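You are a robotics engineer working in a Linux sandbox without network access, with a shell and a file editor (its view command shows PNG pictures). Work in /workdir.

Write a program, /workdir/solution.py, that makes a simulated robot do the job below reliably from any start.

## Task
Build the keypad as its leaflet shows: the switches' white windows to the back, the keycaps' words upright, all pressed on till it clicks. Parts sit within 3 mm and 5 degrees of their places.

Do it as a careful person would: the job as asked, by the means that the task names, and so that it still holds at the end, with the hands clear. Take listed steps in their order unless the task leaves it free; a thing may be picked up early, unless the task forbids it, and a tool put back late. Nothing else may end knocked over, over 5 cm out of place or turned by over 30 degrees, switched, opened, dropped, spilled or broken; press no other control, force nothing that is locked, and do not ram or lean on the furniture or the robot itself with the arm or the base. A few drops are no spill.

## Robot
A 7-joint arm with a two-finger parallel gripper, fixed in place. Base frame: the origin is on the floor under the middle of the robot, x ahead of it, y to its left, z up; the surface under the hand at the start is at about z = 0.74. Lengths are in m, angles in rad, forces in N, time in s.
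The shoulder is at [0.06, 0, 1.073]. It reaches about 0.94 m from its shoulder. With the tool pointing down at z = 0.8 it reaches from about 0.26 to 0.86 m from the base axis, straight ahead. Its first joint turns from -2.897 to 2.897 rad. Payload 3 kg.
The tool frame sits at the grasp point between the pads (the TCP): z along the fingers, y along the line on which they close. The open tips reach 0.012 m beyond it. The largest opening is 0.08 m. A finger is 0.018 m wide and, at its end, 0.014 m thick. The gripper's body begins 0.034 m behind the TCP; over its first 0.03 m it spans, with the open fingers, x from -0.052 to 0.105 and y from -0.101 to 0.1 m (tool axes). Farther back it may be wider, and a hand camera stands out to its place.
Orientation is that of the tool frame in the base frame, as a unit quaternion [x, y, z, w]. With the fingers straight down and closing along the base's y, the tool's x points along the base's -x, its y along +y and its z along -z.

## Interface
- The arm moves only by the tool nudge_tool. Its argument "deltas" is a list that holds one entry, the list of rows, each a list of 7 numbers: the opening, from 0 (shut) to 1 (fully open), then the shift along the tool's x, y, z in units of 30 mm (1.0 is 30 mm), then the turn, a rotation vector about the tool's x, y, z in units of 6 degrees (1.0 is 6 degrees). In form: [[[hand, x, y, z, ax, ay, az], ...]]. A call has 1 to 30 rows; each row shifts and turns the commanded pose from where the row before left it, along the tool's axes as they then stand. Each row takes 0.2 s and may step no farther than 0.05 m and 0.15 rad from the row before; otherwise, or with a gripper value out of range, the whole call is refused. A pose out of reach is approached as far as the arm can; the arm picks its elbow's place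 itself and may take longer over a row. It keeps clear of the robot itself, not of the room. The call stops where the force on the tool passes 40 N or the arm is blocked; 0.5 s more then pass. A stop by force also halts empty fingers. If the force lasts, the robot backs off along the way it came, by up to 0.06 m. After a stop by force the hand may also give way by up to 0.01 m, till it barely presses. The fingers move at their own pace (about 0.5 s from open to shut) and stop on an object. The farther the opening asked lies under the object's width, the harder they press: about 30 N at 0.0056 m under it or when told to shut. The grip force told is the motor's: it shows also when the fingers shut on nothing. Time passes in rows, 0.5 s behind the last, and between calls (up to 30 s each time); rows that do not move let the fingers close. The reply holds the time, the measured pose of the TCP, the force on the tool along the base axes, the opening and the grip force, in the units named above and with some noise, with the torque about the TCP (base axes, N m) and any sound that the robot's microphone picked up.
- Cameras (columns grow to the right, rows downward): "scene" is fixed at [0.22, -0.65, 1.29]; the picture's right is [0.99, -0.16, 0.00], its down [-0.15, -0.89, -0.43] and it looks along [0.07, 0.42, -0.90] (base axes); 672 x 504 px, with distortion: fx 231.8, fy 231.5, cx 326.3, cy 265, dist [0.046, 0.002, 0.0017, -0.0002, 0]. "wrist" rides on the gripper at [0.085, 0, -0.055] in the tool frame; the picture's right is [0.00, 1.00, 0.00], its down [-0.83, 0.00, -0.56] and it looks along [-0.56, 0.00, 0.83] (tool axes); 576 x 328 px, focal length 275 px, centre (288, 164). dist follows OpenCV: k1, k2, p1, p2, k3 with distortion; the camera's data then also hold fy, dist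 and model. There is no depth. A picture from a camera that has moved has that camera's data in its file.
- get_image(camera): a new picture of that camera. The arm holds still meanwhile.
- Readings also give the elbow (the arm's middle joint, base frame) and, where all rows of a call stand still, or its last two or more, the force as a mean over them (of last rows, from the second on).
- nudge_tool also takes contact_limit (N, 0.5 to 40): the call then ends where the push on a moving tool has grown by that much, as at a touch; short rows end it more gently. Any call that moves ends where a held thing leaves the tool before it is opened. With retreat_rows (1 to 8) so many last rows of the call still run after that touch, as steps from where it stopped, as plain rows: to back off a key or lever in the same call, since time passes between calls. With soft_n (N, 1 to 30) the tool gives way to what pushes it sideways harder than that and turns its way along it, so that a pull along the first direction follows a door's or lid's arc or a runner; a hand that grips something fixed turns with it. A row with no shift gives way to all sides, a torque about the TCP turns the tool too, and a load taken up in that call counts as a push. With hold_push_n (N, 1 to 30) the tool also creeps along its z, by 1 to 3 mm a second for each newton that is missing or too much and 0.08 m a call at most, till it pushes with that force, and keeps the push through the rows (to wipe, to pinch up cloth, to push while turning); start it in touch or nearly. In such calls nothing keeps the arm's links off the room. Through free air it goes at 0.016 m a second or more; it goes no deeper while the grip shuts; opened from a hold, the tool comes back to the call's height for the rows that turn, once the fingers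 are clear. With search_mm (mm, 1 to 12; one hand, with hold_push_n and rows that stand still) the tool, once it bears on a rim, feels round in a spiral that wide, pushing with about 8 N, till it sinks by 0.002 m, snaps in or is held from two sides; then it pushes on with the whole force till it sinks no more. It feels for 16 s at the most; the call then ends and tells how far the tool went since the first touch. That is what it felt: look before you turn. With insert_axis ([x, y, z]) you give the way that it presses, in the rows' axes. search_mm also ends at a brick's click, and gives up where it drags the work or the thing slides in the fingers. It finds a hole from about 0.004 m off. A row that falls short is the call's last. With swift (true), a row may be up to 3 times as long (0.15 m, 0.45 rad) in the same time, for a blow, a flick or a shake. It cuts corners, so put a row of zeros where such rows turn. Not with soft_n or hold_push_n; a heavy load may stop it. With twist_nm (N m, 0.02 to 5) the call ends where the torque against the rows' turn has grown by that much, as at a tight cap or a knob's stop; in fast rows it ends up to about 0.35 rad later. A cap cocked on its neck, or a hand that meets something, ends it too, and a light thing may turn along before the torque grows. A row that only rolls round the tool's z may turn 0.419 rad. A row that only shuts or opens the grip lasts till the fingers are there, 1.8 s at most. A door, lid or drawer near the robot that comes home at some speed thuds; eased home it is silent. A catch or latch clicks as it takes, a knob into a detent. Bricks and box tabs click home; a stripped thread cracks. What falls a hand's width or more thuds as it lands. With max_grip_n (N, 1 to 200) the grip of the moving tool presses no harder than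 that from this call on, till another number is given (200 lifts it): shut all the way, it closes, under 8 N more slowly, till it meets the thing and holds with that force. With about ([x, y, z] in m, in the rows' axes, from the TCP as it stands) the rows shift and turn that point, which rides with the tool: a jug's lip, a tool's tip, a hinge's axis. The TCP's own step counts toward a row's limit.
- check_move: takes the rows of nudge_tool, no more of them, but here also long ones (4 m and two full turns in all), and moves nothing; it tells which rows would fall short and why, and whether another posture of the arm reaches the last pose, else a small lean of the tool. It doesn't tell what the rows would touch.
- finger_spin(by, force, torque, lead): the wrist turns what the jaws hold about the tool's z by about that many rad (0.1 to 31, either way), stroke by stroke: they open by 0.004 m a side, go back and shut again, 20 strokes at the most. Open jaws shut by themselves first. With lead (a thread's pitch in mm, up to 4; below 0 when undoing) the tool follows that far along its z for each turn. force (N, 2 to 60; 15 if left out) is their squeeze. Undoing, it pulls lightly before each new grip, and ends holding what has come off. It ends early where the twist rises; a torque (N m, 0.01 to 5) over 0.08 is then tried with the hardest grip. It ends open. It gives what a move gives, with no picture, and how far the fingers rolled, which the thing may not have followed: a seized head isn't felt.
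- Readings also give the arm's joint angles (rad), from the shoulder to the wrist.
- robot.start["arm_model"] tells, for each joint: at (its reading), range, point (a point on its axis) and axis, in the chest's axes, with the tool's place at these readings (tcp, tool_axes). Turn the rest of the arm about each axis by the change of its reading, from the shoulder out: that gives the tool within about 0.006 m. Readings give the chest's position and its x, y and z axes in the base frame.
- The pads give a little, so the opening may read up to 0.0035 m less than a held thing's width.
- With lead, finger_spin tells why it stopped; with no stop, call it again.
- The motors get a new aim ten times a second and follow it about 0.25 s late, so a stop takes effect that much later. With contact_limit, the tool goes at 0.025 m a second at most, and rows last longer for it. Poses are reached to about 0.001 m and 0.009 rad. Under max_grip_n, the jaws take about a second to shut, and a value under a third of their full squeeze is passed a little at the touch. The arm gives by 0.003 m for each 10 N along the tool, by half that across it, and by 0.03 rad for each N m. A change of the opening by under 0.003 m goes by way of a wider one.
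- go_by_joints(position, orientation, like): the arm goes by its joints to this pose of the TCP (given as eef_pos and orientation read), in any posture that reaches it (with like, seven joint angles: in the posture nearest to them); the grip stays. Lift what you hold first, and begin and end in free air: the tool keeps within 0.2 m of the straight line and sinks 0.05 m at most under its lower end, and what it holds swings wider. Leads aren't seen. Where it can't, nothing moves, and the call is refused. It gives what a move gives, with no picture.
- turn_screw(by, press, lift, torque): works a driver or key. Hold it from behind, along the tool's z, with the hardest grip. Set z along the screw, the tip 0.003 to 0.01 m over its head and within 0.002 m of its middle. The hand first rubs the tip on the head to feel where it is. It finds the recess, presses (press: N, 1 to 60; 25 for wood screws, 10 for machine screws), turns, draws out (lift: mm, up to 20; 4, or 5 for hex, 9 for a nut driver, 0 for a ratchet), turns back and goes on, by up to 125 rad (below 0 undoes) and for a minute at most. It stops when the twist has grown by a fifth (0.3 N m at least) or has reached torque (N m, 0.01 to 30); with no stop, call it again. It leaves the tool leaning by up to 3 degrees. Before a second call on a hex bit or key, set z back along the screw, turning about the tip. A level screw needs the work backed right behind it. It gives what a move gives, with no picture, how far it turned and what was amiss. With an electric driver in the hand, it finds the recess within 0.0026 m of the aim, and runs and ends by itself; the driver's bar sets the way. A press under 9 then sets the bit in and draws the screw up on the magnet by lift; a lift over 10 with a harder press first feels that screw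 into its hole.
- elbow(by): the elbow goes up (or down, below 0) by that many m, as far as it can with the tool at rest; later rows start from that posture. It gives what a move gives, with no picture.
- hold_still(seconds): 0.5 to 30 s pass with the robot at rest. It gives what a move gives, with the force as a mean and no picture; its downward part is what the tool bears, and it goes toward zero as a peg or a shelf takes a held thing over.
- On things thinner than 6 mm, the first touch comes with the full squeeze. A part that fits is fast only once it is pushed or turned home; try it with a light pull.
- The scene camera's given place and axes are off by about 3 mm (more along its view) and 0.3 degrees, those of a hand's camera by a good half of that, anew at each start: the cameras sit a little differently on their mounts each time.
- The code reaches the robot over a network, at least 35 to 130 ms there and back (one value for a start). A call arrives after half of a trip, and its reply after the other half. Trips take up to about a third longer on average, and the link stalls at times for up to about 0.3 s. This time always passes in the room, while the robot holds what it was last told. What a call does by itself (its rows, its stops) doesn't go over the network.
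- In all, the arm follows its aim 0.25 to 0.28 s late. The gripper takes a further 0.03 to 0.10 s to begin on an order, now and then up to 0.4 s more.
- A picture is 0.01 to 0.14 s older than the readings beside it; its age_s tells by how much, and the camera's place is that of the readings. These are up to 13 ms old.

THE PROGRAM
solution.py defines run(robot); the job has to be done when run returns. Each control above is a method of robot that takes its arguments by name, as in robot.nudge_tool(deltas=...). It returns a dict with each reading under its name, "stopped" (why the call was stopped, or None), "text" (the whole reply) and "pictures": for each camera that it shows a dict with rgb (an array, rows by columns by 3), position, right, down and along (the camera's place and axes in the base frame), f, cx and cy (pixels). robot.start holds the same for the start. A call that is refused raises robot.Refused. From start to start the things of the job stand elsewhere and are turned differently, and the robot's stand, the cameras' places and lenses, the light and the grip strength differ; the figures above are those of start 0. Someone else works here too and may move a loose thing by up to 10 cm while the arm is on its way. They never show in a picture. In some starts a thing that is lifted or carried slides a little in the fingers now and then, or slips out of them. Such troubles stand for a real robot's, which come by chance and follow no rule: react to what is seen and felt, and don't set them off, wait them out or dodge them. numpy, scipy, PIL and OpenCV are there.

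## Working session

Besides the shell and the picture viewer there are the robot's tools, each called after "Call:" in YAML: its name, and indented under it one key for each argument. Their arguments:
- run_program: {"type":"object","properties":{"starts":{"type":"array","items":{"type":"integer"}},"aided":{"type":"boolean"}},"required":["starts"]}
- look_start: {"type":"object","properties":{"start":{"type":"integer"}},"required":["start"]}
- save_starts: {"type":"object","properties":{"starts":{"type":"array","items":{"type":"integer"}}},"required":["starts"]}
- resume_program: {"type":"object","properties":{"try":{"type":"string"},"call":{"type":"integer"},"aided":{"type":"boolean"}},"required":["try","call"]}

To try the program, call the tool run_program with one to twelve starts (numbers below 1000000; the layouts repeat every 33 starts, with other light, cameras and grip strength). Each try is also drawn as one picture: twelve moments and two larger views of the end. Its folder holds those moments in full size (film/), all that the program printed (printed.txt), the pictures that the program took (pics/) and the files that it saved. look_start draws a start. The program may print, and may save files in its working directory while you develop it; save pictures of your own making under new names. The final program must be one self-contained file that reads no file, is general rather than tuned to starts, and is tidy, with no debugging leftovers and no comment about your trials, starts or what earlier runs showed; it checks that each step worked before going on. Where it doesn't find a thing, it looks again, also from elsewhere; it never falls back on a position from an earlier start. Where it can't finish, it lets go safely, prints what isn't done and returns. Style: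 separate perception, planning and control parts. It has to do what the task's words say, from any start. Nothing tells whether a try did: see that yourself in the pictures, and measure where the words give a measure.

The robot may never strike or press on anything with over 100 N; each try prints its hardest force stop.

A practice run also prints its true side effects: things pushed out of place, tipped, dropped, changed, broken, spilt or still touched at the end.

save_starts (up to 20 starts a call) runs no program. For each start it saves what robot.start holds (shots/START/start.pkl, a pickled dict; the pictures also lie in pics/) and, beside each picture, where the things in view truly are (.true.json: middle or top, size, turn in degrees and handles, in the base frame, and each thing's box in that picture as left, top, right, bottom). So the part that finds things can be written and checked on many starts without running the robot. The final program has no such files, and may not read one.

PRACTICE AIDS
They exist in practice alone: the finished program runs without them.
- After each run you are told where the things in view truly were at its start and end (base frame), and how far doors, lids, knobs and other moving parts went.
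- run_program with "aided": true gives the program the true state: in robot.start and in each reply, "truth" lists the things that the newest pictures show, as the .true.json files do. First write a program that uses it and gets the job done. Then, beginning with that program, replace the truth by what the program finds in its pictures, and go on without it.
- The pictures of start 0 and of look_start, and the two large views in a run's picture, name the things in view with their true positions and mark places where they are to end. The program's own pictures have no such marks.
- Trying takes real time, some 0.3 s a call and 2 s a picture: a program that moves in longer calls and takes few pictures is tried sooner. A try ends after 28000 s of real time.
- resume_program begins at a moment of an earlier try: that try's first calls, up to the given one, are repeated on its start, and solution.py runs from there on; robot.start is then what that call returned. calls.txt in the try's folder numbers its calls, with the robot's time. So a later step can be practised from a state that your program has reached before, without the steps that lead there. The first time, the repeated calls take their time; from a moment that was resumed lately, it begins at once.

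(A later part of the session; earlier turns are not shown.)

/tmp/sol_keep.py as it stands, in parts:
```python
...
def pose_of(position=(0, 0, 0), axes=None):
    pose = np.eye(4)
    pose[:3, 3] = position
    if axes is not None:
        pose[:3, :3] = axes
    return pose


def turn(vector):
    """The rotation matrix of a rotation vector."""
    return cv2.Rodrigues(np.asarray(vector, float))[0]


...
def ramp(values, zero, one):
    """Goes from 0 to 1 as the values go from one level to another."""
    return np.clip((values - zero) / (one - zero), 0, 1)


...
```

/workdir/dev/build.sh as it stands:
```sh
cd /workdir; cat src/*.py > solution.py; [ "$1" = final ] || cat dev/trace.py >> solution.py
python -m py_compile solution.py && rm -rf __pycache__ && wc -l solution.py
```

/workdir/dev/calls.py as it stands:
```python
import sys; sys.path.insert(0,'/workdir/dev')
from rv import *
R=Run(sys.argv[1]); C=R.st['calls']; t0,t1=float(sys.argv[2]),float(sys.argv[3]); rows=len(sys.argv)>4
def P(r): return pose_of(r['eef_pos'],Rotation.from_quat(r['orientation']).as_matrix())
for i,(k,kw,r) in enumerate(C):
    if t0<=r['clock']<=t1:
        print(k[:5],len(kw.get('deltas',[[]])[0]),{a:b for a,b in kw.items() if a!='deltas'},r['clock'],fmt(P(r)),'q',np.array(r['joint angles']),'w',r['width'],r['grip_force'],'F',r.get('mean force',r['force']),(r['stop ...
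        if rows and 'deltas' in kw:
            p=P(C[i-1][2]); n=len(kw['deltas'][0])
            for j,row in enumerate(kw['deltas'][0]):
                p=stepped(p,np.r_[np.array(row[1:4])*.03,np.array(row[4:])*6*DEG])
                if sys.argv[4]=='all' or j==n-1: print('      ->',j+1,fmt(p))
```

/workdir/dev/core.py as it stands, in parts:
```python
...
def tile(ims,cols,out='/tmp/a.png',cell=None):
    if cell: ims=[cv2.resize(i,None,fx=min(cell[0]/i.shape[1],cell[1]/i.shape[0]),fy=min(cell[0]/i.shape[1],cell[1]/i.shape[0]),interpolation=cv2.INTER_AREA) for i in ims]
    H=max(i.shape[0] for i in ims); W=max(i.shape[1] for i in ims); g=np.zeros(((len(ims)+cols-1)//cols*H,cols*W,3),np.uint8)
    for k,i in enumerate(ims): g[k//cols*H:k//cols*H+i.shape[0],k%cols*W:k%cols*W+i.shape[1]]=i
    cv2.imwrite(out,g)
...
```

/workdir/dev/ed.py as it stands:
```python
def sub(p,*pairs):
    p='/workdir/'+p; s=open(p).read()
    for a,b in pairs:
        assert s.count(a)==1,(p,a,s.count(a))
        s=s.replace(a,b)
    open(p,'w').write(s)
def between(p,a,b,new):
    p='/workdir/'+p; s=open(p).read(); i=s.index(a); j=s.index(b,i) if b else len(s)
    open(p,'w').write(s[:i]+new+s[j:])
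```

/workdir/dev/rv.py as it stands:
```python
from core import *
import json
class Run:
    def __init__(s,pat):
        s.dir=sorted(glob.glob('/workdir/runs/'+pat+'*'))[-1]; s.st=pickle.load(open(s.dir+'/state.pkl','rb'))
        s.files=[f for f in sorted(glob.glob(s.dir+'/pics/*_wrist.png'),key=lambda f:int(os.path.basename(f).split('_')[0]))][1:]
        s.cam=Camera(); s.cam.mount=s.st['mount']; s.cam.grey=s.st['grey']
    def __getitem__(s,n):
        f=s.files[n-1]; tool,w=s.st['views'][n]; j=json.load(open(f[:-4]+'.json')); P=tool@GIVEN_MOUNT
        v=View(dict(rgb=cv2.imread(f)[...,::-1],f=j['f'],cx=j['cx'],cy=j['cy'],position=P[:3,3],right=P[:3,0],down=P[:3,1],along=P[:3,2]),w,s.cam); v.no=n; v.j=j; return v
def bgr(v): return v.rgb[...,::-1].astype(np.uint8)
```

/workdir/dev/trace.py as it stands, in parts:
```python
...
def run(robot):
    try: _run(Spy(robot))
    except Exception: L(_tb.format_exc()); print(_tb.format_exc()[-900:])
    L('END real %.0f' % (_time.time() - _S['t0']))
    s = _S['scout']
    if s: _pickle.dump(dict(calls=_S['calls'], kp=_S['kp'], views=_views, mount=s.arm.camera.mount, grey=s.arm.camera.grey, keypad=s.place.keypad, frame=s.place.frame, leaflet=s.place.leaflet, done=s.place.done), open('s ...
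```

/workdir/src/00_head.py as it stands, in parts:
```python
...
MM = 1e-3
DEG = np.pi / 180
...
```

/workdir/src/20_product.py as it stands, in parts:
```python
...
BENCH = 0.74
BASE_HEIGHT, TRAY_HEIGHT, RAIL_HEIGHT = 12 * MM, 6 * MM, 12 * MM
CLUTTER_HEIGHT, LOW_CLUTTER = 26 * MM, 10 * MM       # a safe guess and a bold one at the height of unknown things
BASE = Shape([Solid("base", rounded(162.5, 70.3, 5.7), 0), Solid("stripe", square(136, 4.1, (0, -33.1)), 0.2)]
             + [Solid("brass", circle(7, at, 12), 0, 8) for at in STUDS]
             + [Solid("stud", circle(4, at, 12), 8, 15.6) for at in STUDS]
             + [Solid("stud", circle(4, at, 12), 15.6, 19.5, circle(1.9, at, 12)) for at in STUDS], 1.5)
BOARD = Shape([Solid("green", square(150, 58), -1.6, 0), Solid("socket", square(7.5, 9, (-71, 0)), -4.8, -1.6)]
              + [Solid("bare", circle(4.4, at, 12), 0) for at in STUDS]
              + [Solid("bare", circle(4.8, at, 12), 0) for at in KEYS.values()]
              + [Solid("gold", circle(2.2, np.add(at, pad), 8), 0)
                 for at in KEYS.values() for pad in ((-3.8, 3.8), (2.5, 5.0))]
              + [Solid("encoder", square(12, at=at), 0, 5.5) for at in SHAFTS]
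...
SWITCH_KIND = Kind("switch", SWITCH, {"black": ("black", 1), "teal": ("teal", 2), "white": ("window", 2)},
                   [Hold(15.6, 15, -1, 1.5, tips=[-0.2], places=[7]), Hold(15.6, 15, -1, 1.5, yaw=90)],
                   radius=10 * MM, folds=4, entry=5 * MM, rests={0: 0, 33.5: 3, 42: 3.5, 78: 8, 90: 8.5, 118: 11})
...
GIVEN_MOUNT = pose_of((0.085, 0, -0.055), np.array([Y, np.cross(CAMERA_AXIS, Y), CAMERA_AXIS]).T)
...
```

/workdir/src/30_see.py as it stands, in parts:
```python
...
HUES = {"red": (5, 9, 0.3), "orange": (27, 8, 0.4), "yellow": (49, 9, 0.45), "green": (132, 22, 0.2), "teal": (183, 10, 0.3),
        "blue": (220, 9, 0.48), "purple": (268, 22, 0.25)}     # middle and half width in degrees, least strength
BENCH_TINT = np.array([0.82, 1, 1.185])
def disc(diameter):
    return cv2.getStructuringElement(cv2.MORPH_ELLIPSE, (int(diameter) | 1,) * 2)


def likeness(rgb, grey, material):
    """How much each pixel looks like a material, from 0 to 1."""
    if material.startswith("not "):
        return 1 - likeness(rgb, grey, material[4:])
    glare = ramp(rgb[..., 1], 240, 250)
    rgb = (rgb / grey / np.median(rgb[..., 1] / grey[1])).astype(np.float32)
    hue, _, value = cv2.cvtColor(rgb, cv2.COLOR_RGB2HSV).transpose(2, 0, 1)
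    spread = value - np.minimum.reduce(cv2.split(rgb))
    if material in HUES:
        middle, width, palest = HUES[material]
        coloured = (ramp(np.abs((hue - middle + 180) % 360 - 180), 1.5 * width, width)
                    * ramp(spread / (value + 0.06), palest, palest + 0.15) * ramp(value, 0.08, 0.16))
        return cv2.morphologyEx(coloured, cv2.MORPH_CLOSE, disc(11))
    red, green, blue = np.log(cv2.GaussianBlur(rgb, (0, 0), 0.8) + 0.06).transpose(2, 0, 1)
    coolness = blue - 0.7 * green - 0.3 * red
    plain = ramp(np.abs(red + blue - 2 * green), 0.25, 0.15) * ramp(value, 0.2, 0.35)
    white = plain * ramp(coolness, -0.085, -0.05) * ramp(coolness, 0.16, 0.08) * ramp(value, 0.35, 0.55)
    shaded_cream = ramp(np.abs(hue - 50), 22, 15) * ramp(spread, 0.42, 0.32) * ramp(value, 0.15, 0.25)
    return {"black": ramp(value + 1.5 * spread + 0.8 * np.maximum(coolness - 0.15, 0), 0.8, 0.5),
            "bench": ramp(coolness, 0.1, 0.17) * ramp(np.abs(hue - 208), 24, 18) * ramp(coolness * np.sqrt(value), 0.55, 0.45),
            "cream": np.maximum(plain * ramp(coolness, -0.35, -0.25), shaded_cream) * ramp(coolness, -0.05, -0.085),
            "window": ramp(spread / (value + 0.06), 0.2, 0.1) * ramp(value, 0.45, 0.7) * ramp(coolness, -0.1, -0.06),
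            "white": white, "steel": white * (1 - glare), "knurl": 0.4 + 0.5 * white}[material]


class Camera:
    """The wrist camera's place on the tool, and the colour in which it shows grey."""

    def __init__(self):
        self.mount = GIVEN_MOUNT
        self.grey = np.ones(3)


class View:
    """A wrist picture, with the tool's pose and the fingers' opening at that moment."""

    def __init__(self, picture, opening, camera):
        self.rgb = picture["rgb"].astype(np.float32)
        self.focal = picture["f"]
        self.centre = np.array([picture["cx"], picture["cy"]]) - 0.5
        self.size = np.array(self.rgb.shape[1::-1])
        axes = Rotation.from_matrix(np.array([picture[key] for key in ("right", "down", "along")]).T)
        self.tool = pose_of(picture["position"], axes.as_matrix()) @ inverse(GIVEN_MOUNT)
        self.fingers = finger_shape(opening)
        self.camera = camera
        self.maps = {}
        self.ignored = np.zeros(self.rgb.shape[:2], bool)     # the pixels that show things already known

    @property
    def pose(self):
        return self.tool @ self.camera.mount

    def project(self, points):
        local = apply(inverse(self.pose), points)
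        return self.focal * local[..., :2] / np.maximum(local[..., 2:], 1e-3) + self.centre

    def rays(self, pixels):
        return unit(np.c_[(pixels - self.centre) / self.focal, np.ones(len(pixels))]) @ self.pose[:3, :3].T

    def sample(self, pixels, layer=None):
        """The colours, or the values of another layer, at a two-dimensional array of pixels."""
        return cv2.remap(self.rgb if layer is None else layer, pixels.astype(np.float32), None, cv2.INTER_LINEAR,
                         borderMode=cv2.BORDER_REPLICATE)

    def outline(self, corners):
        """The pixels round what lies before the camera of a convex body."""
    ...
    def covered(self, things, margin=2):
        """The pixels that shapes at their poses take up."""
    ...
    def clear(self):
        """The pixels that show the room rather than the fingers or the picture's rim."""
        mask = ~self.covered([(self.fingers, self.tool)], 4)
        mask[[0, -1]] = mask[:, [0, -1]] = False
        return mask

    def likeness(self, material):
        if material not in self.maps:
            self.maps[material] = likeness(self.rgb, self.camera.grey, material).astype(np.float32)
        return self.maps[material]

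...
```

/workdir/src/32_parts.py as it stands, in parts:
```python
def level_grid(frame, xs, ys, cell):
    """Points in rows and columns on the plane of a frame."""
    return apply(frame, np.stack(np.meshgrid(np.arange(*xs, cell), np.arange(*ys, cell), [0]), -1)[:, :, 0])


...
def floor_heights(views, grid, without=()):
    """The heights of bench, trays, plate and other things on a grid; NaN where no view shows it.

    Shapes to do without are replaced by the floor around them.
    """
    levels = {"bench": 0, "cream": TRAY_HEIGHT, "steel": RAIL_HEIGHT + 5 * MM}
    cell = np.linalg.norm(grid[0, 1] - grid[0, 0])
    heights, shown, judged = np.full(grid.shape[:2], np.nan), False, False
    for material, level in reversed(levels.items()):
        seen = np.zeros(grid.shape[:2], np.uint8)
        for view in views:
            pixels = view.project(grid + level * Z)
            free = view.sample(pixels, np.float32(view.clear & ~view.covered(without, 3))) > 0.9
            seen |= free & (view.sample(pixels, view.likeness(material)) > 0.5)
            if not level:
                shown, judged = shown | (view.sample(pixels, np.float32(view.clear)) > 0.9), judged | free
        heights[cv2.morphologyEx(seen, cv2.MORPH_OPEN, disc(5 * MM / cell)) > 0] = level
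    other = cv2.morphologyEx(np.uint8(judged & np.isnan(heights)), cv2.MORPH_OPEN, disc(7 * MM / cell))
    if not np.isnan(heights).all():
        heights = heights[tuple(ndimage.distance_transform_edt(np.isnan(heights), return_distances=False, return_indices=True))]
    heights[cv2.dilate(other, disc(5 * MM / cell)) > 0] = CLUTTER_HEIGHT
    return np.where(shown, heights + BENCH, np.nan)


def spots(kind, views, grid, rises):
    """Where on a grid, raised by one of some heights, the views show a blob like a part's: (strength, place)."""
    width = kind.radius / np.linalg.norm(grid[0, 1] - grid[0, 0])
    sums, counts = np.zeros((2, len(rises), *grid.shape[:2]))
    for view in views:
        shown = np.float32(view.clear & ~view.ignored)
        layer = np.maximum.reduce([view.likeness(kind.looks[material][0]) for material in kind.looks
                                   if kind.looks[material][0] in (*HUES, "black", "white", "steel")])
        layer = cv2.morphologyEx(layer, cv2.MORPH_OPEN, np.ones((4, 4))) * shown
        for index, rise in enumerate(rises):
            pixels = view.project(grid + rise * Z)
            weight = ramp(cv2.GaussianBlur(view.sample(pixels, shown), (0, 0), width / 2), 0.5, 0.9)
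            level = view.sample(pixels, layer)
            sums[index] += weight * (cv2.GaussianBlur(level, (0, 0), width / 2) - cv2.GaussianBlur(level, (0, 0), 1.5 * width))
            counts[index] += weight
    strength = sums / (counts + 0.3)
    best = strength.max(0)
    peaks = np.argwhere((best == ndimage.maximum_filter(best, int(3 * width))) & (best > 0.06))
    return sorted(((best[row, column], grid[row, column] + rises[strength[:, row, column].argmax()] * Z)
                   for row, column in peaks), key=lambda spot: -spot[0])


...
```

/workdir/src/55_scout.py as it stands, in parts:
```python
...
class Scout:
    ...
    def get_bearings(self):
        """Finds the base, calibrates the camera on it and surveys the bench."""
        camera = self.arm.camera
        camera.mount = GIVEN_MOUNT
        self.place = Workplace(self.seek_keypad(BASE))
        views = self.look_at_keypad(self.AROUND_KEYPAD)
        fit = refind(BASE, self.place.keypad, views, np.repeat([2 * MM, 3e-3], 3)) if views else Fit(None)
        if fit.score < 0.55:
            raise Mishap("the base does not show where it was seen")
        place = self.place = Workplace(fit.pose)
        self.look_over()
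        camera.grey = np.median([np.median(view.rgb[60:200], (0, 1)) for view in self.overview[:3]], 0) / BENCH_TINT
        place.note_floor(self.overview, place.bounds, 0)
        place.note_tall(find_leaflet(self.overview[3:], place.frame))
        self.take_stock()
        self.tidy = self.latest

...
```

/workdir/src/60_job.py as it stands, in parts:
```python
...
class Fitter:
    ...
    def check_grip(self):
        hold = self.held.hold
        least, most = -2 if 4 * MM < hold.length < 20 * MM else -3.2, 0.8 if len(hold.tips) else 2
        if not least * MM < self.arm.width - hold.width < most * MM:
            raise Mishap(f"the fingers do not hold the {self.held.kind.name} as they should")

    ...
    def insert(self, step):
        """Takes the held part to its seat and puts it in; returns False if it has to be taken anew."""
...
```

View /tmp/a.png

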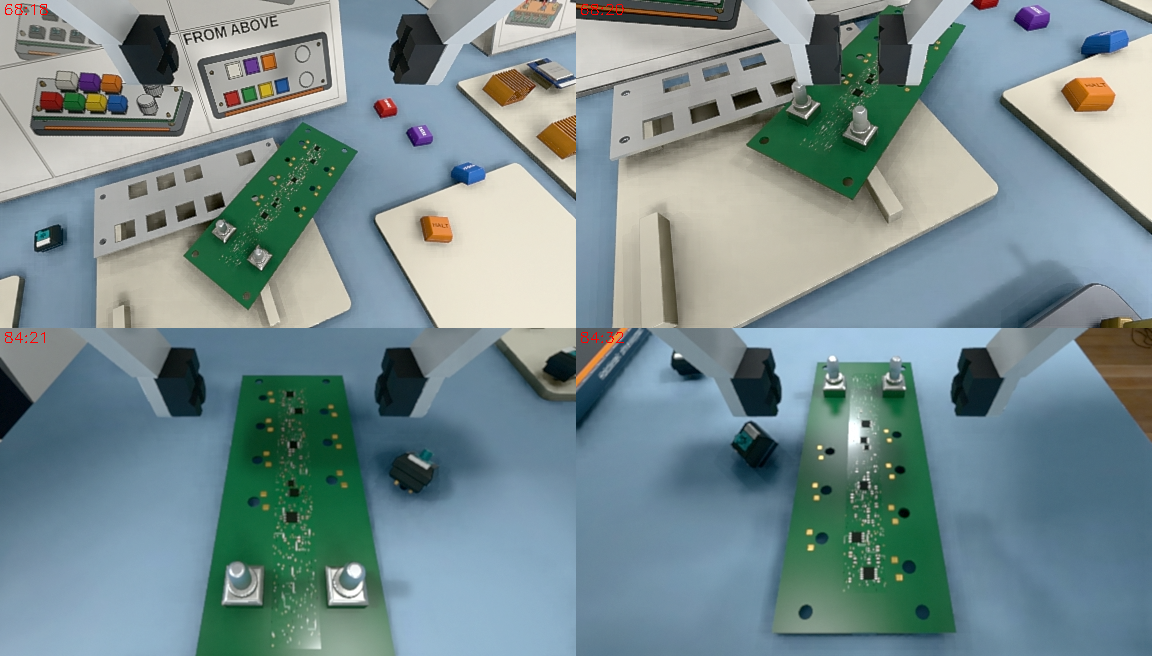

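```bash
cd /workdir; grep -B4 -A4 "passed its" runs/036_start68/log.txt | cut -c1-330; cd dev; python calls.py 036_start68 748 756 1 | cut -c1-220; cat > /tmp/t.py <<'E'
import sys; sys.path.insert(0,'/workdir/dev')
from rv import *
R=Run('036_start84'); c=np.array([.393,.283,BENCH]); grid=level_grid(pose_of(c,R.st['frame'][:3,:3]),(-.15,.15),(-.12,.12),1*MM)[::-1]
ims=[]
for ns in ([8,9,10,11,12,13],[19,20],[30,31]):
    vs=[R[n] for n in ns]; h=floor_heights(vs,grid,[(BOARD,pose_of((.393,.2829,.7431),turn(Z*-44.9*DEG)))]*(len(ns)==2))
    ims.append(cv2.applyColorMap(np.uint8(np.nan_to_num(h-BENCH,nan=.05)*5000),cv2.COLORMAP_VIRIDIS))
    for v in (vs[1:3] if len(ns)>2 else vs): 
        px=v.project(grid); ims.append(np.uint8(v.sample(px)[...,::-1])); 
        if len(ims)%4==2: ims.append(cv2.cvtColor(np.uint8(v.sample(px,v.likeness('bench'))*255),cv2.COLOR_GRAY2BGR))
tile(ims,4)
E
python /tmp/t.py
```

```text
[ 398  748s p95]   creep -0.4,-0.0,5.3(-0,-0,0.5) -0.7,-0.1,4.7(-1,-0,1.2) -0.7,-0.2,4.6(-2,-0,1.4) -0.8,0.1,4.5(-2,-2,2.6) -1.1,-0.0,2.7(-2,-2,2.4)
[ 402  753s p95]    HEARD snap [0.2763, -0.4917, 0.78]
[ 402  753s p95]   creep -0.8,-0.3,2.2(-3,-1,1.1) -0.9,-0.4,1.9(-1,-1,2.0) -0.9,-0.4,1.8(-1,-0,1.9) -1.2,-0.8,0.7(-1,-1,3.4)
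[ 402  753s p95]   let go [ 276.3 -491.7  780. ] yaw 44.4 tilt 180.0 F [-0.22  1.7   3.41]
[ 403  754s p95]    stopped stopped in row 1: the force on the tool passed its limit at 40 N (the readings are from after the stop); the c [0.2764, -0.4915, 0.7793] [-0.5, 0.1, -0.2]
[ 408  762s p97]   fit follow_keypad [96, 97] score 0.60 moved [-1.02 -0.39  0.   -0.    0.   -0.07]
[ 408  762s p97]   fit fit_at_seat [96, 97] score 0.84 moved [ 0.13 -0.01  0.8  -1.02  0.65 -0.37]
[ 408  762s p97]   seated switch for the yellow key 0.8 ov 0.82 kp [ 285.2 -506.   752. ] yaw -135.5 tilt 0.0
[ 408  762s p97] STEP switch for the orange key real 620
nudge 3 {} 748.2 [ 276.8 -492.3  782. ] yaw 44.4 tilt 180.0 q [-0.93  0.52 -0.2   2.23  0.25  0.41  1.03] w 0.0147 17.5 F [0.12, 2.67, 2.44] 
      -> 3 [ 276.66 -492.17  783.4 ] yaw 44.4 tilt 180.0
nudge 3 {} 749.3 [ 276.4 -492.3  781.5] yaw 44.4 tilt 180.0 q [-0.93  0.52 -0.2   2.23  0.25  0.41  1.03] w 0.0147 17.9 F [1.25, 2.66, 1.15] 
      -> 3 [ 276.81 -491.95  781.2 ] yaw 44.4 tilt 180.0
nudge 3 {} 750.5 [ 276.4 -492.2  781.2] yaw 44.4 tilt 180.0 q [-0.93  0.52 -0.2   2.23  0.25  0.41  1.03] w 0.0147 18.3 F [-0.25, 1.12, 2.02] 
      -> 3 [ 276.58 -491.95  780.7 ] yaw 44.4 tilt 180.0
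nudge 3 {} 751.6 [ 276.4 -492.2  781.1] yaw 44.4 tilt 180.0 q [-0.93  0.52 -0.2   2.23  0.25  0.41  1.03] w 0.0147 17.6 F [0.41, 0.87, 1.95] 
      -> 3 [ 276.39 -492.18  780.4 ] yaw 44.4 tilt 180.0
nudge 3 {} 752.8 [ 276.3 -491.7  780. ] yaw 44.4 tilt 180.0 q [-0.93  0.52 -0.2   2.23  0.25  0.41  1.03] w 0.0147 17.8 F [-0.22, 1.7, 3.41] 
      -> 3 [ 276.4 -492.2  780.3] yaw 44.4 tilt 180.0
nudge 1 {} 753.7 [ 276.4 -491.5  779.3] yaw 44.4 tilt 179.7 q [-0.93  0.52 -0.2   2.24  0.26  0.4   1.03] w 0.0236 0.0 F [-0.08, 2.17, 4.65] stopped in row 1: the force on the tool passed its limit at 
      -> 1 [ 276.3 -491.7  780. ] yaw 44.4 tilt 180.0
nudge 5 {} 755.3 [ 276.6 -491.1  803.9] yaw 44.4 tilt 179.7 q [-0.91  0.46 -0.23  2.25  0.23  0.45  1.05] w 0.0206 0.1 F [0.6, -0.4, -0.1] 
      -> 5 [ 276.4 -491.5  804.3] yaw 44.4 tilt 179.7
```

View /tmp/a.png

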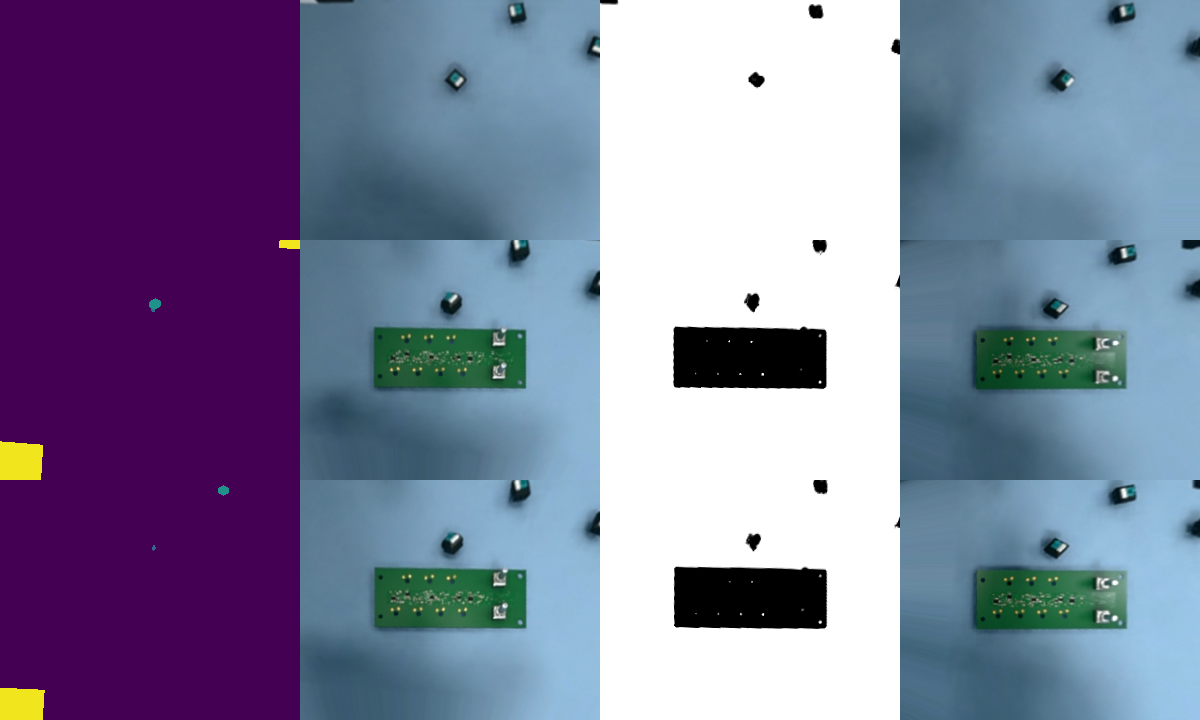

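```bash
cd /workdir/dev; cat > /tmp/e.py <<'E'
import sys; sys.path.insert(0,'/workdir/dev')
from ed import *
between('src/32_parts.py','''    cell = np.linalg.norm(grid[0, 1] - grid[0, 0])
    heights, shown''','def spots(','''    cell = np.linalg.norm(grid[0, 1] - grid[0, 0])
    free = np.array([view.clear & ~view.covered(without, 3) for view in views])
    floors = {material: free & [view.likeness(material) > 0.5 for view in views] for material in levels}

    def shown(masks, level):
        return np.any([view.sample(view.project(grid + level * Z), np.float32(mask)) > 0.5 for view, mask in zip(views, masks)], 0)

    def wide(mask, least):
        return cv2.morphologyEx(np.uint8(mask), cv2.MORPH_OPEN, disc(least / cell))

    heights = np.full(grid.shape[:2], np.nan)
    for material, level in reversed(levels.items()):
        heights[wide(shown(floors[material], level), 5 * MM) > 0] = level
    other = wide(shown(free, 0) & np.isnan(heights), 7 * MM)
    for level in (9 * MM, 9 * MM + TRAY_HEIGHT):          # the floor shows under a switch, which stands on its pin
        other |= wide(shown(free, level) & ~shown(np.any([*floors.values()], 0), level), 7 * MM)
    if not np.isnan(heights).all():
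        heights = heights[tuple(ndimage.distance_transform_edt(np.isnan(heights), return_distances=False, return_indices=True))]
    heights[cv2.dilate(other, disc(5 * MM / cell)) > 0] = CLUTTER_HEIGHT
    return np.where(shown([view.clear for view in views], 0), heights + BENCH, np.nan)


''')
sub('src/20_product.py',("tips=[-0.2], places=[7])","tips=[-0.2], places=[7.7])"))
sub('src/60_job.py',("0.8 if len(hold.tips) else 2\n","0.8 if len(hold.tips) else 3\n"))
E
python /tmp/e.py; cat > /tmp/t.py <<'E'
import sys; sys.path.insert(0,'/workdir/dev')
from rv import *
import re
ims=[]
for r in ('036_start84','036_start77','036_start76'):
    R=Run(r); F=R.st['frame']; grid=level_grid(F,(-.42,.36),(-.27,.3),1*MM)[::-1]
    ns=eval(re.search(r'survey (\[.*?\])',open(R.dir+'/log.txt').read()).group(1))
    vs=[R[n] for n in ns]; t=time.time(); h=floor_heights(vs,grid,[(BASE,R.st['frame']@pose_of((0,0,.012)))]); print(time.time()-t)
    ims.append(cv2.applyColorMap(np.uint8(np.nan_to_num(h-BENCH,nan=.05)*5000),cv2.COLORMAP_VIRIDIS))
    best=np.full(grid.shape[:2],-1.); im=np.zeros(grid.shape,np.uint8)
    for v in vs:
        px=v.project(grid+.008*Z); w=v.sample(px,np.float32(v.clear))/(.1+np.linalg.norm(grid-v.pose[:3,3],axis=2)); m=w>best; best[m]=w[m]; im[m]=v.sample(px)[...,::-1][m]
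    ims.append(im)
tile(ims,2,cell=(600,440))
E
python /tmp/t.py
```

```text
1.3592004776000977
1.306077480316162
1.1713275909423828
```

View /tmp/a.png

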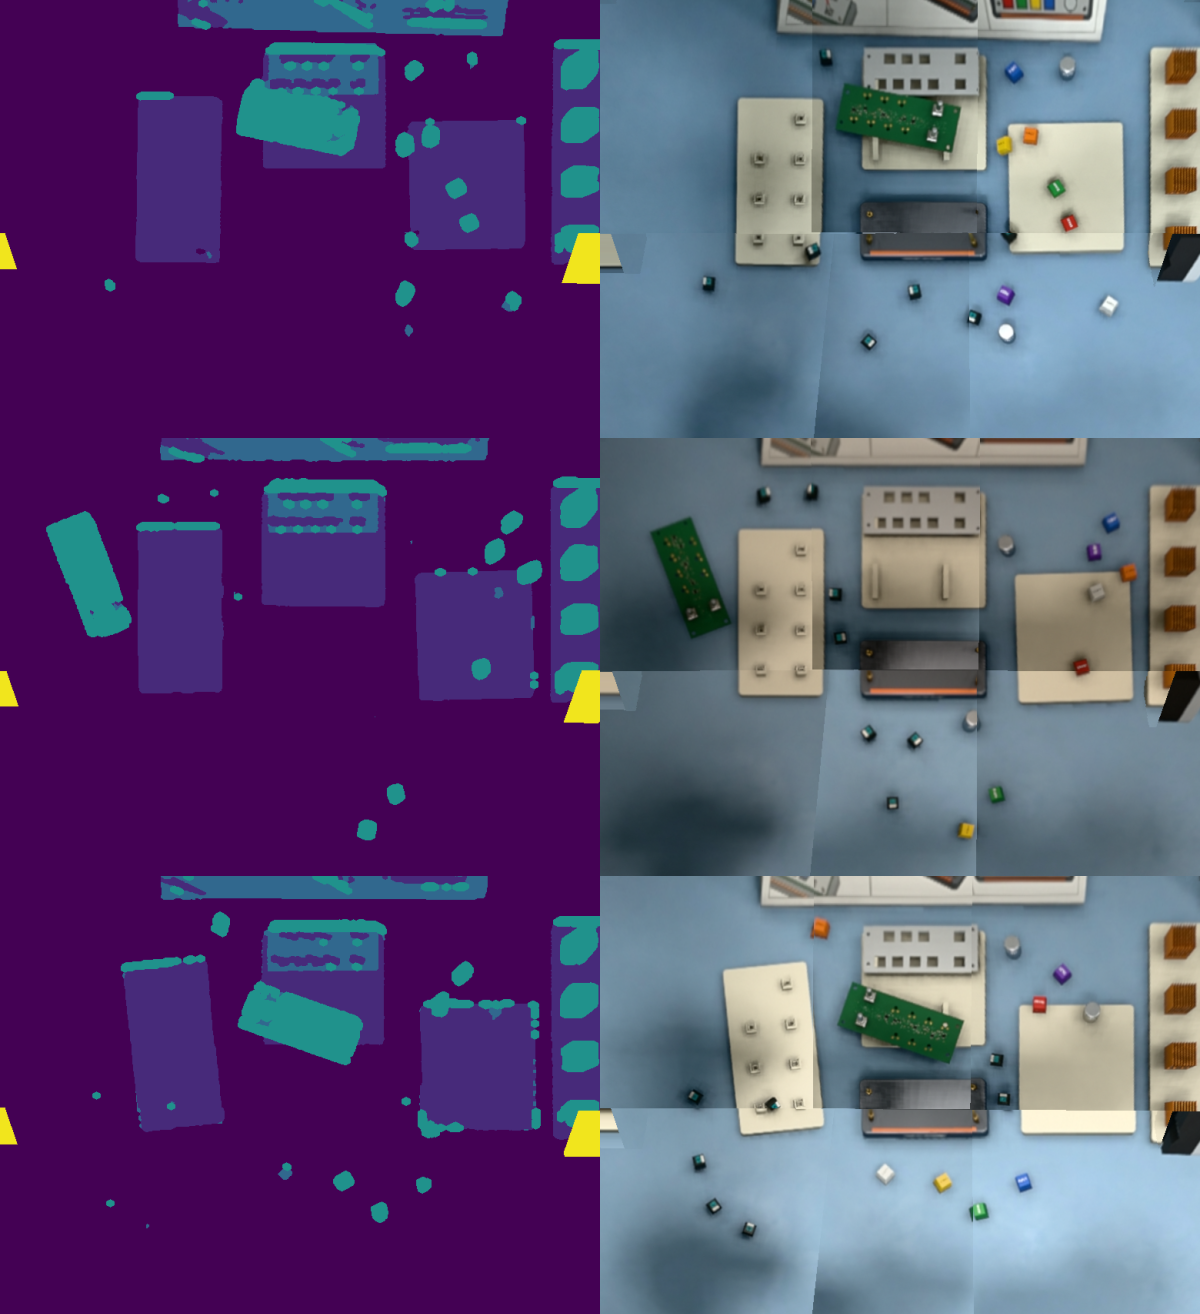

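```bash
cd /workdir/dev; cat > /tmp/e.py <<'E'
import sys; sys.path.insert(0,'/workdir/dev')
from ed import *
between('src/32_parts.py','''    def shown(masks, level):''','def spots(','''    def votes(masks, level):
        return sum(view.sample(view.project(grid + level * Z), np.float32(mask)) for view, mask in zip(views, masks))

    def wide(mask, least):
        return cv2.morphologyEx(np.uint8(mask), cv2.MORPH_OPEN, disc(least / cell)) > 0

    heights = np.full(grid.shape[:2], np.nan)
    for material, level in reversed(levels.items()):
        heights[wide(votes(floors[material], level) > 0.5, 5 * MM)] = level
    other = wide((votes(free, 0) > 0.5) & np.isnan(heights), 7 * MM)
    plate = cv2.dilate(np.uint8(wide(votes(floors["steel"], levels["steel"]) > 0.5, 5 * MM)), disc(15 * MM / cell))
    for level in (9 * MM, 9 * MM + TRAY_HEIGHT):          # the floor shows under a switch, which stands on its pin
        other |= wide(votes(free & ~floors["bench"] & ~floors["cream"], level) > 0.6 * votes(free, level) + 0.1, 8 * MM) & ~wide(plate, 50 * MM)
    if not np.isnan(heights).all():
        heights = heights[tuple(ndimage.distance_transform_edt(np.isnan(heights), return_distances=False, return_indices=True))]
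    heights[cv2.dilate(np.uint8(other), disc(5 * MM / cell)) > 0] = CLUTTER_HEIGHT
    return np.where(votes([view.clear for view in views], 0) > 0.5, heights + BENCH, np.nan)


''')
E
python /tmp/e.py; python /tmp/t.py
```

```text
1.7406525611877441
1.6631298065185547
1.4512619972229004
```

View /tmp/a.png

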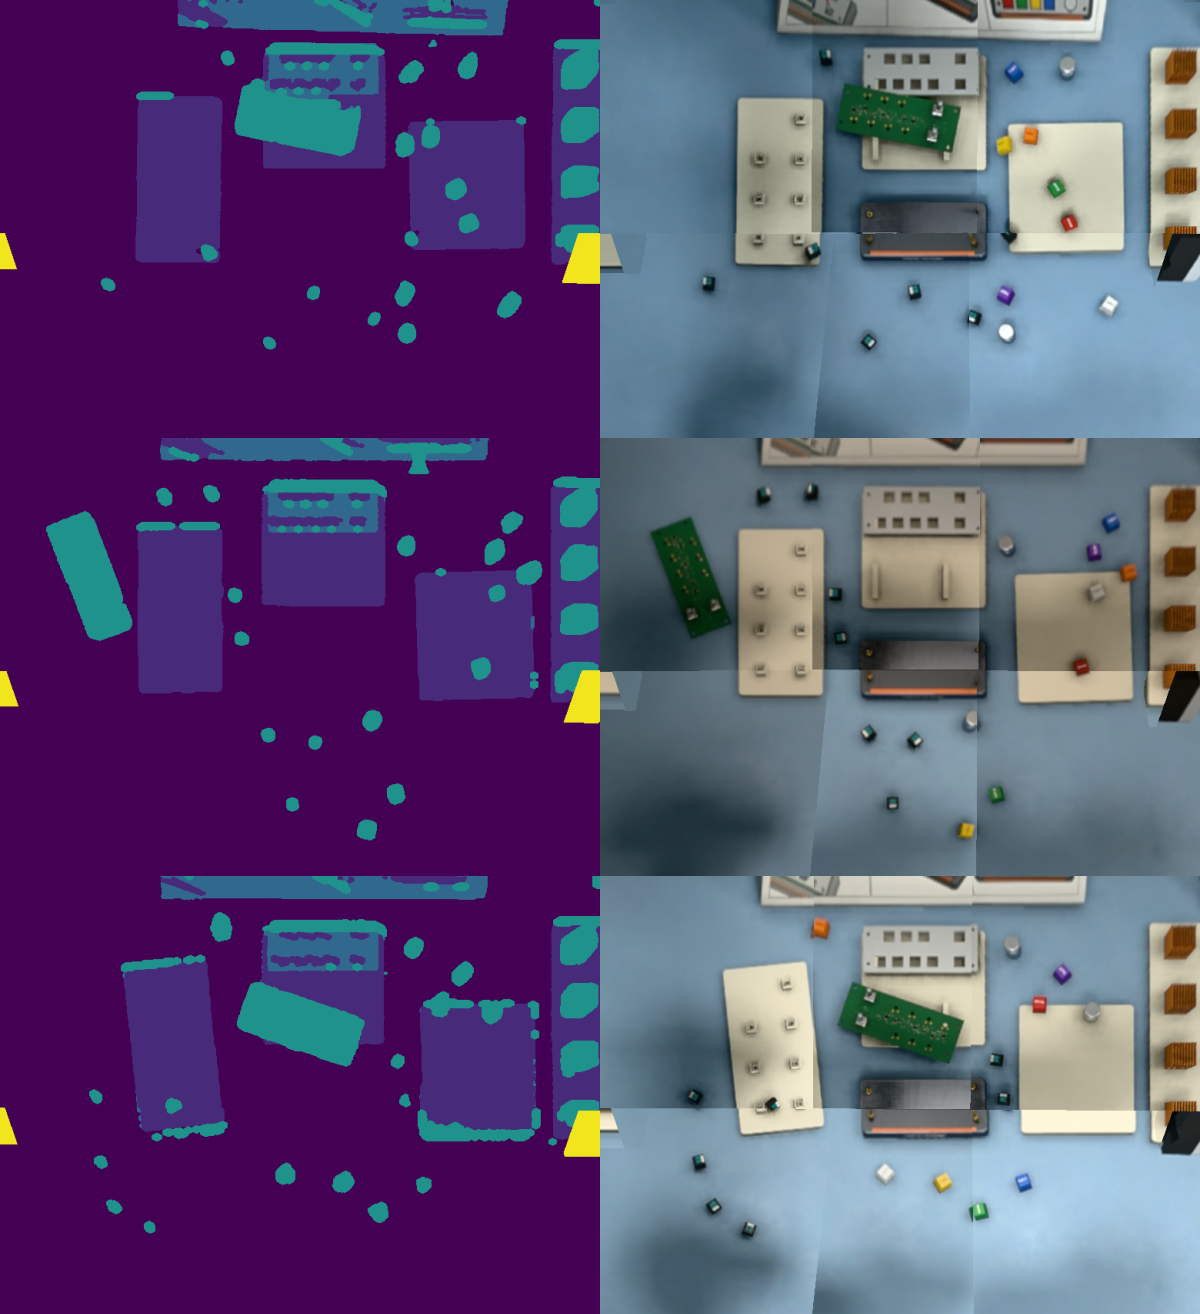

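```bash
cd /workdir/dev; cat > /tmp/t2.py <<'E'
import sys; sys.path.insert(0,'/workdir/dev')
from rv import *
import re
R=Run('036_start76'); ns=eval(re.search(r'survey (\[.*?\])',open(R.dir+'/log.txt').read()).group(1))
ims=[]
for n in (ns[0],ns[2],ns[5]):
    v=R[n]; ims.append(bgr(v)[::-1,::-1]); ims.append(np.uint8(np.dstack([v.likeness('bench'),v.likeness('cream'),v.likeness('white')])*255)[::-1,::-1])
    m=(v.likeness('cream')<.5)&(v.rgb.min(2)>200); print(m.sum(),np.percentile(v.rgb[m],[5,50,95],axis=0) if m.any() else '')
tile(ims,2,cell=(480,274))
E
python /tmp/t2.py
```

```text
2311 [[201. 208. 207.]
 [241. 238. 217.]
 [255. 253. 243.]]
534 [[209.65 214.65 202.  ]
 [237.   232.   210.  ]
 [246.   245.   237.  ]]
1237 [[212. 211. 201.]
 [227. 225. 215.]
 [243. 240. 234.]]
```

View /tmp/a.png

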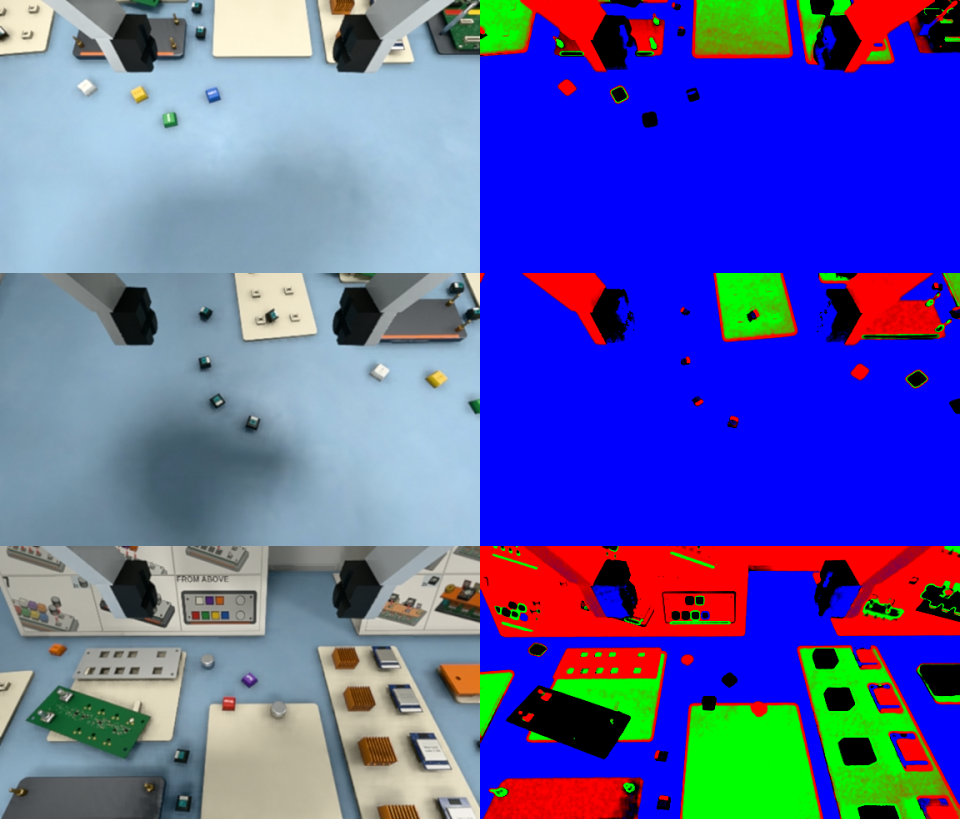

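```bash
cd /workdir/dev; cat > /tmp/t2.py <<'E'
import sys; sys.path.insert(0,'/workdir/dev')
from rv import *
import re
def cool(v):
    rgb=v.rgb/v.camera.grey/np.median(v.rgb[...,1]/v.camera.grey[1]); r,g,b=np.log(cv2.GaussianBlur(rgb.astype(np.float32),(0,0),.8)+.06).transpose(2,0,1)
    return b-.7*g-.3*r, np.abs(r+b-2*g), rgb.max(2)
for d in sorted(glob.glob('/workdir/runs/03[356]_*')):
    if not os.path.exists(d+'/state.pkl'): continue
    R=Run(os.path.basename(d)); log=open(d+'/log.txt').read()
    ns=eval(re.search(r'survey (\[.*?\])',log).group(1)); g=level_grid(R.st['frame']@pose_of((0,0,.006)),(-.28,.28),(-.06,.2),2*MM); out=[]
    for n in ns[3:]:
        v=R[n]; c,p,val=cool(v); px=v.project(g); m=(v.sample(px,np.float32(v.clear&(c<-.04)&(c>-.25)&(p<.15)&(val>.6)))>.9); out.append(np.median(v.sample(px,c)[m]))
    s=''
    for name,top in (('white keycap',5.5),('knob',8)):
        m=re.findall(r'seen %s (\[.*?\]) \[(.*?)\] yaw \S+ tilt 0.0.*belief [12]'%name,log)
        if m:
            p=np.array([float(x) for x in m[0][1].split()])*MM+top*MM*Z; s+=' '+name[:5]
            for n in eval(m[0][0])[:2]:
                v=R[n]; c,_,val=cool(v); px=v.project(level_grid(pose_of(p),(-.005,.005),(-.005,.005),.001)); s+=' %.3f'%np.median(v.sample(px,c))
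                m2=v.clear&(c<-.05)&(c>-.25)&(val>.6)&(_<.15); m2=cv2.erode(np.uint8(m2),disc(9))>0; s+='(%.3f)'%np.median(c[m2]) if m2.sum()>3000 else '(     )'
    print(os.path.basename(d)[:3],os.path.basename(d)[-2:],' '.join('%.3f'%o for o in out),s)
E
python /tmp/t2.py 2>&1 | grep -v Warn | head -40
```

```text
033 67 -0.120 -0.119 -0.125 
033 70 -0.102 -0.103 -0.102 
033 71 -0.125 -0.129 -0.128 
033 72 -0.134 -0.132 -0.132 
033 74 -0.121 -0.120 -0.120 
033 75 -0.105 -0.106 -0.111 
033 84 -0.123 -0.120 -0.121 
033 87 -0.120 -0.122 -0.124 
035 58 -0.120 -0.120 -0.118 
035 70 -0.109 -0.110 -0.109 
035 71 -0.135 -0.141 -0.138  white -0.038(-0.133) -0.039(-0.134)
035 72 -0.134 -0.132 -0.132 
035 74 -0.117 -0.117 -0.115  white -0.019(-0.116) -0.020(-0.126) knob 0.009(-0.117) 0.039(-0.114)
035 75 -0.106 -0.105 -0.111  white -0.017(-0.104) -0.012(-0.105) knob 0.026(-0.105) -0.004(-0.111)
035 84 -0.122 -0.119 -0.119 
035 87 -0.126 -0.126 -0.128  white -0.027(-0.122) -0.035(-0.129) knob 0.017(-0.115) -0.024(-0.125)
036 58 -0.124 -0.122 -0.122  white -0.035(-0.115) -0.030(-0.122) knob -0.010(-0.110) 0.022(-0.103)
036 68 -0.098 -0.099 -0.098  white -0.008(-0.098) -0.004(-0.090) knob 0.033(-0.099) 0.027(-0.098)
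036 70 -0.106 -0.108 -0.107  white -0.017(-0.105) -0.016(-0.119) knob 0.022(-0.104) 0.001(-0.103)
036 71 -0.131 -0.136 -0.134  white -0.034(-0.129) -0.034(-0.127) knob -0.001(-0.133) -0.020(-0.135)
036 72 -0.134 -0.132 -0.132  white -0.035(-0.120) -0.028(     ) knob 0.011(-0.123) 0.034(-0.116)
036 73 -0.076 -0.076 -0.087  white 0.002(-0.087) -0.008(-0.088) knob 0.047(-0.065) 0.051(     )
036 76 -0.085 -0.086 -0.089  white 0.000(-0.084) 0.001(     ) knob 0.041(-0.100) 0.012(-0.099)
036 77 -0.116 -0.118 -0.123  white -0.044(-0.132) -0.051(-0.142)
036 78 -0.106 -0.111 -0.108 
036 79 -0.119 -0.119 -0.121 
036 80 -0.098 -0.094 -0.103  white -0.014(-0.107) -0.005(-0.095) knob 0.032(-0.101) 0.005(-0.108)
036 84 -0.127 -0.124 -0.124  white -0.027(-0.118) -0.027(-0.119) knob -0.013(-0.123) -0.018(-0.130)
```

```bash
cd /workdir/dev; cat > /tmp/e.py <<'E'
import sys; sys.path.insert(0,'/workdir/dev')
from ed import *
between('src/30_see.py','def likeness(rgb','class View:','''class Camera:
    """The wrist camera's place on the tool, and how it shows colours."""

    def __init__(self):
        self.mount = GIVEN_MOUNT
        self.grey = np.ones(3)            # the colour in which it shows grey
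        self.cream = -0.115               # the coolness in which it shows the trays

    def balanced(self, rgb):
        """A picture without its colour cast and exposure, and the coolness and the tinge of its pixels."""
        rgb = (rgb / self.grey / np.median(rgb[..., 1] / self.grey[1])).astype(np.float32)
        red, green, blue = np.log(cv2.GaussianBlur(rgb, (0, 0), 0.8) + 0.06).transpose(2, 0, 1)
        return rgb, blue - 0.7 * green - 0.3 * red, np.abs(red + blue - 2 * green)

    def note_colours(self, bench_views, tray_views):
        self.grey = np.median([np.median(view.rgb[60:200], (0, 1)) for view in bench_views], 0) / BENCH_TINT
        shades = np.concatenate([self.balanced(view.rgb)[1][:180][view.clear[:180]] for view in tray_views])
        shades = shades[(shades > -0.2) & (shades < -0.05)]
        if len(shades) > 5000:
            self.cream = np.median(shades)

    def likeness(self, rgb, material):
        """How much each pixel looks like a material, from 0 to 1."""
        if material.startswith("not "):
            return 1 - self.likeness(rgb, material[4:])
        glare = ramp(rgb[..., 1], 240, 250)
        rgb, coolness, tinge = self.balanced(rgb)
        hue, _, value = cv2.cvtColor(rgb, cv2.COLOR_RGB2HSV).transpose(2, 0, 1)
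        spread = value - np.minimum.reduce(cv2.split(rgb))
        if material in HUES:
            middle, width, palest = HUES[material]
            coloured = (ramp(np.abs((hue - middle + 180) % 360 - 180), 1.5 * width, width)
                        * ramp(spread / (value + 0.06), palest, palest + 0.15) * ramp(value, 0.08, 0.16))
            return cv2.morphologyEx(coloured, cv2.MORPH_CLOSE, disc(11))
        plain, warm = ramp(tinge, 0.25, 0.15) * ramp(value, 0.2, 0.35), ramp(coolness - self.cream, 0.06, 0.03)
        white = plain * (1 - warm) * ramp(coolness, 0.16, 0.08) * ramp(value, 0.35, 0.55)
        shaded_cream = ramp(np.abs(hue - 50), 22, 15) * ramp(spread, 0.42, 0.32) * ramp(value, 0.15, 0.25)
        return {"black": ramp(value + 1.5 * spread + 0.8 * np.maximum(coolness - 0.15, 0), 0.8, 0.5),
                "bench": ramp(coolness, 0.1, 0.17) * ramp(np.abs(hue - 208), 24, 18) * ramp(coolness * np.sqrt(value), 0.55, 0.45),
                "cream": np.maximum(np.maximum(plain * ramp(coolness, -0.35, -0.25), shaded_cream) * warm,
                                    cv2.morphologyEx(glare, cv2.MORPH_OPEN, np.ones((51, 51)))),
                "window": ramp(spread / (value + 0.06), 0.2, 0.1) * ramp(value, 0.45, 0.7) * ramp(coolness, -0.1, -0.06),
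                "white": white, "steel": white * (1 - glare), "knurl": 0.4 + 0.5 * white}[material]


''')
sub('src/30_see.py',("likeness(self.rgb, self.camera.grey, material)","self.camera.likeness(self.rgb, material)"))
sub('src/55_scout.py',("camera.grey = np.median([np.median(view.rgb[60:200], (0, 1)) for view in self.overview[:3]], 0) / BENCH_TINT","camera.note_colours(self.overview[:3], self.overview[-3:])"))
sub('src/32_parts.py',('''levels = {"bench": 0, "cream": TRAY_HEIGHT, "steel": RAIL_HEIGHT + 5 * MM}''','''levels = {"bench": 0, "cream": TRAY_HEIGHT}'''),
("The heights of bench, trays, plate and other things","The heights of bench, trays and other things"),
('''    plate = cv2.dilate(np.uint8(wide(votes(floors["steel"], levels["steel"]) > 0.5, 5 * MM)), disc(15 * MM / cell))
''',''),(" & ~wide(plate, 50 * MM)",""))
sub('dev/trace.py',("grey=s.arm.camera.grey,","grey=s.arm.camera.grey, cream=s.arm.camera.cream,"))
sub('dev/rv.py',("s.cam.grey=s.st['grey']","s.cam.grey=s.st['grey']; s.cam.cream=s.st.get('cream',-.115)"))
E
python /tmp/e.py; sed -i 's/vs=\[R\[n\] for n in ns\]; t=time/vs=[R[n] for n in ns]; R.cam.note_colours(vs[:3],vs[-3:]); t=time/; s/036_start84/036_start73/; s/036_start77/036_start72/' /tmp/t.py; python /tmp/t.py; cat > /tmp/t3.py <<'E'
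import sys; sys.path.insert(0,'/workdir/dev')
from rv import *
import re
for d in sorted(glob.glob('/workdir/runs/036_*')):
    R=Run(os.path.basename(d)); ns=eval(re.search(r'survey (\[.*?\])',open(d+'/log.txt').read()).group(1)); vs=[R[n] for n in ns]; R.cam.note_colours(vs[:3],vs[-3:]); print(d[-2:],'%.3f'%R.cam.cream,end=' | ')
E
python /tmp/t3.py; grep -n "likeness(" ../src/*.py | grep -v "view.likeness\|self.likeness\|def \|camera.likeness"
```

```text
1.422311782836914
1.335977554321289
1.106384038925171
58 -0.120 | 68 -0.098 | 70 -0.106 | 71 -0.132 | 72 -0.131 | 73 -0.085 | 76 -0.087 | 77 -0.118 | 78 -0.107 | 79 -0.120 | 80 -0.099 | 84 -0.124 | 
```

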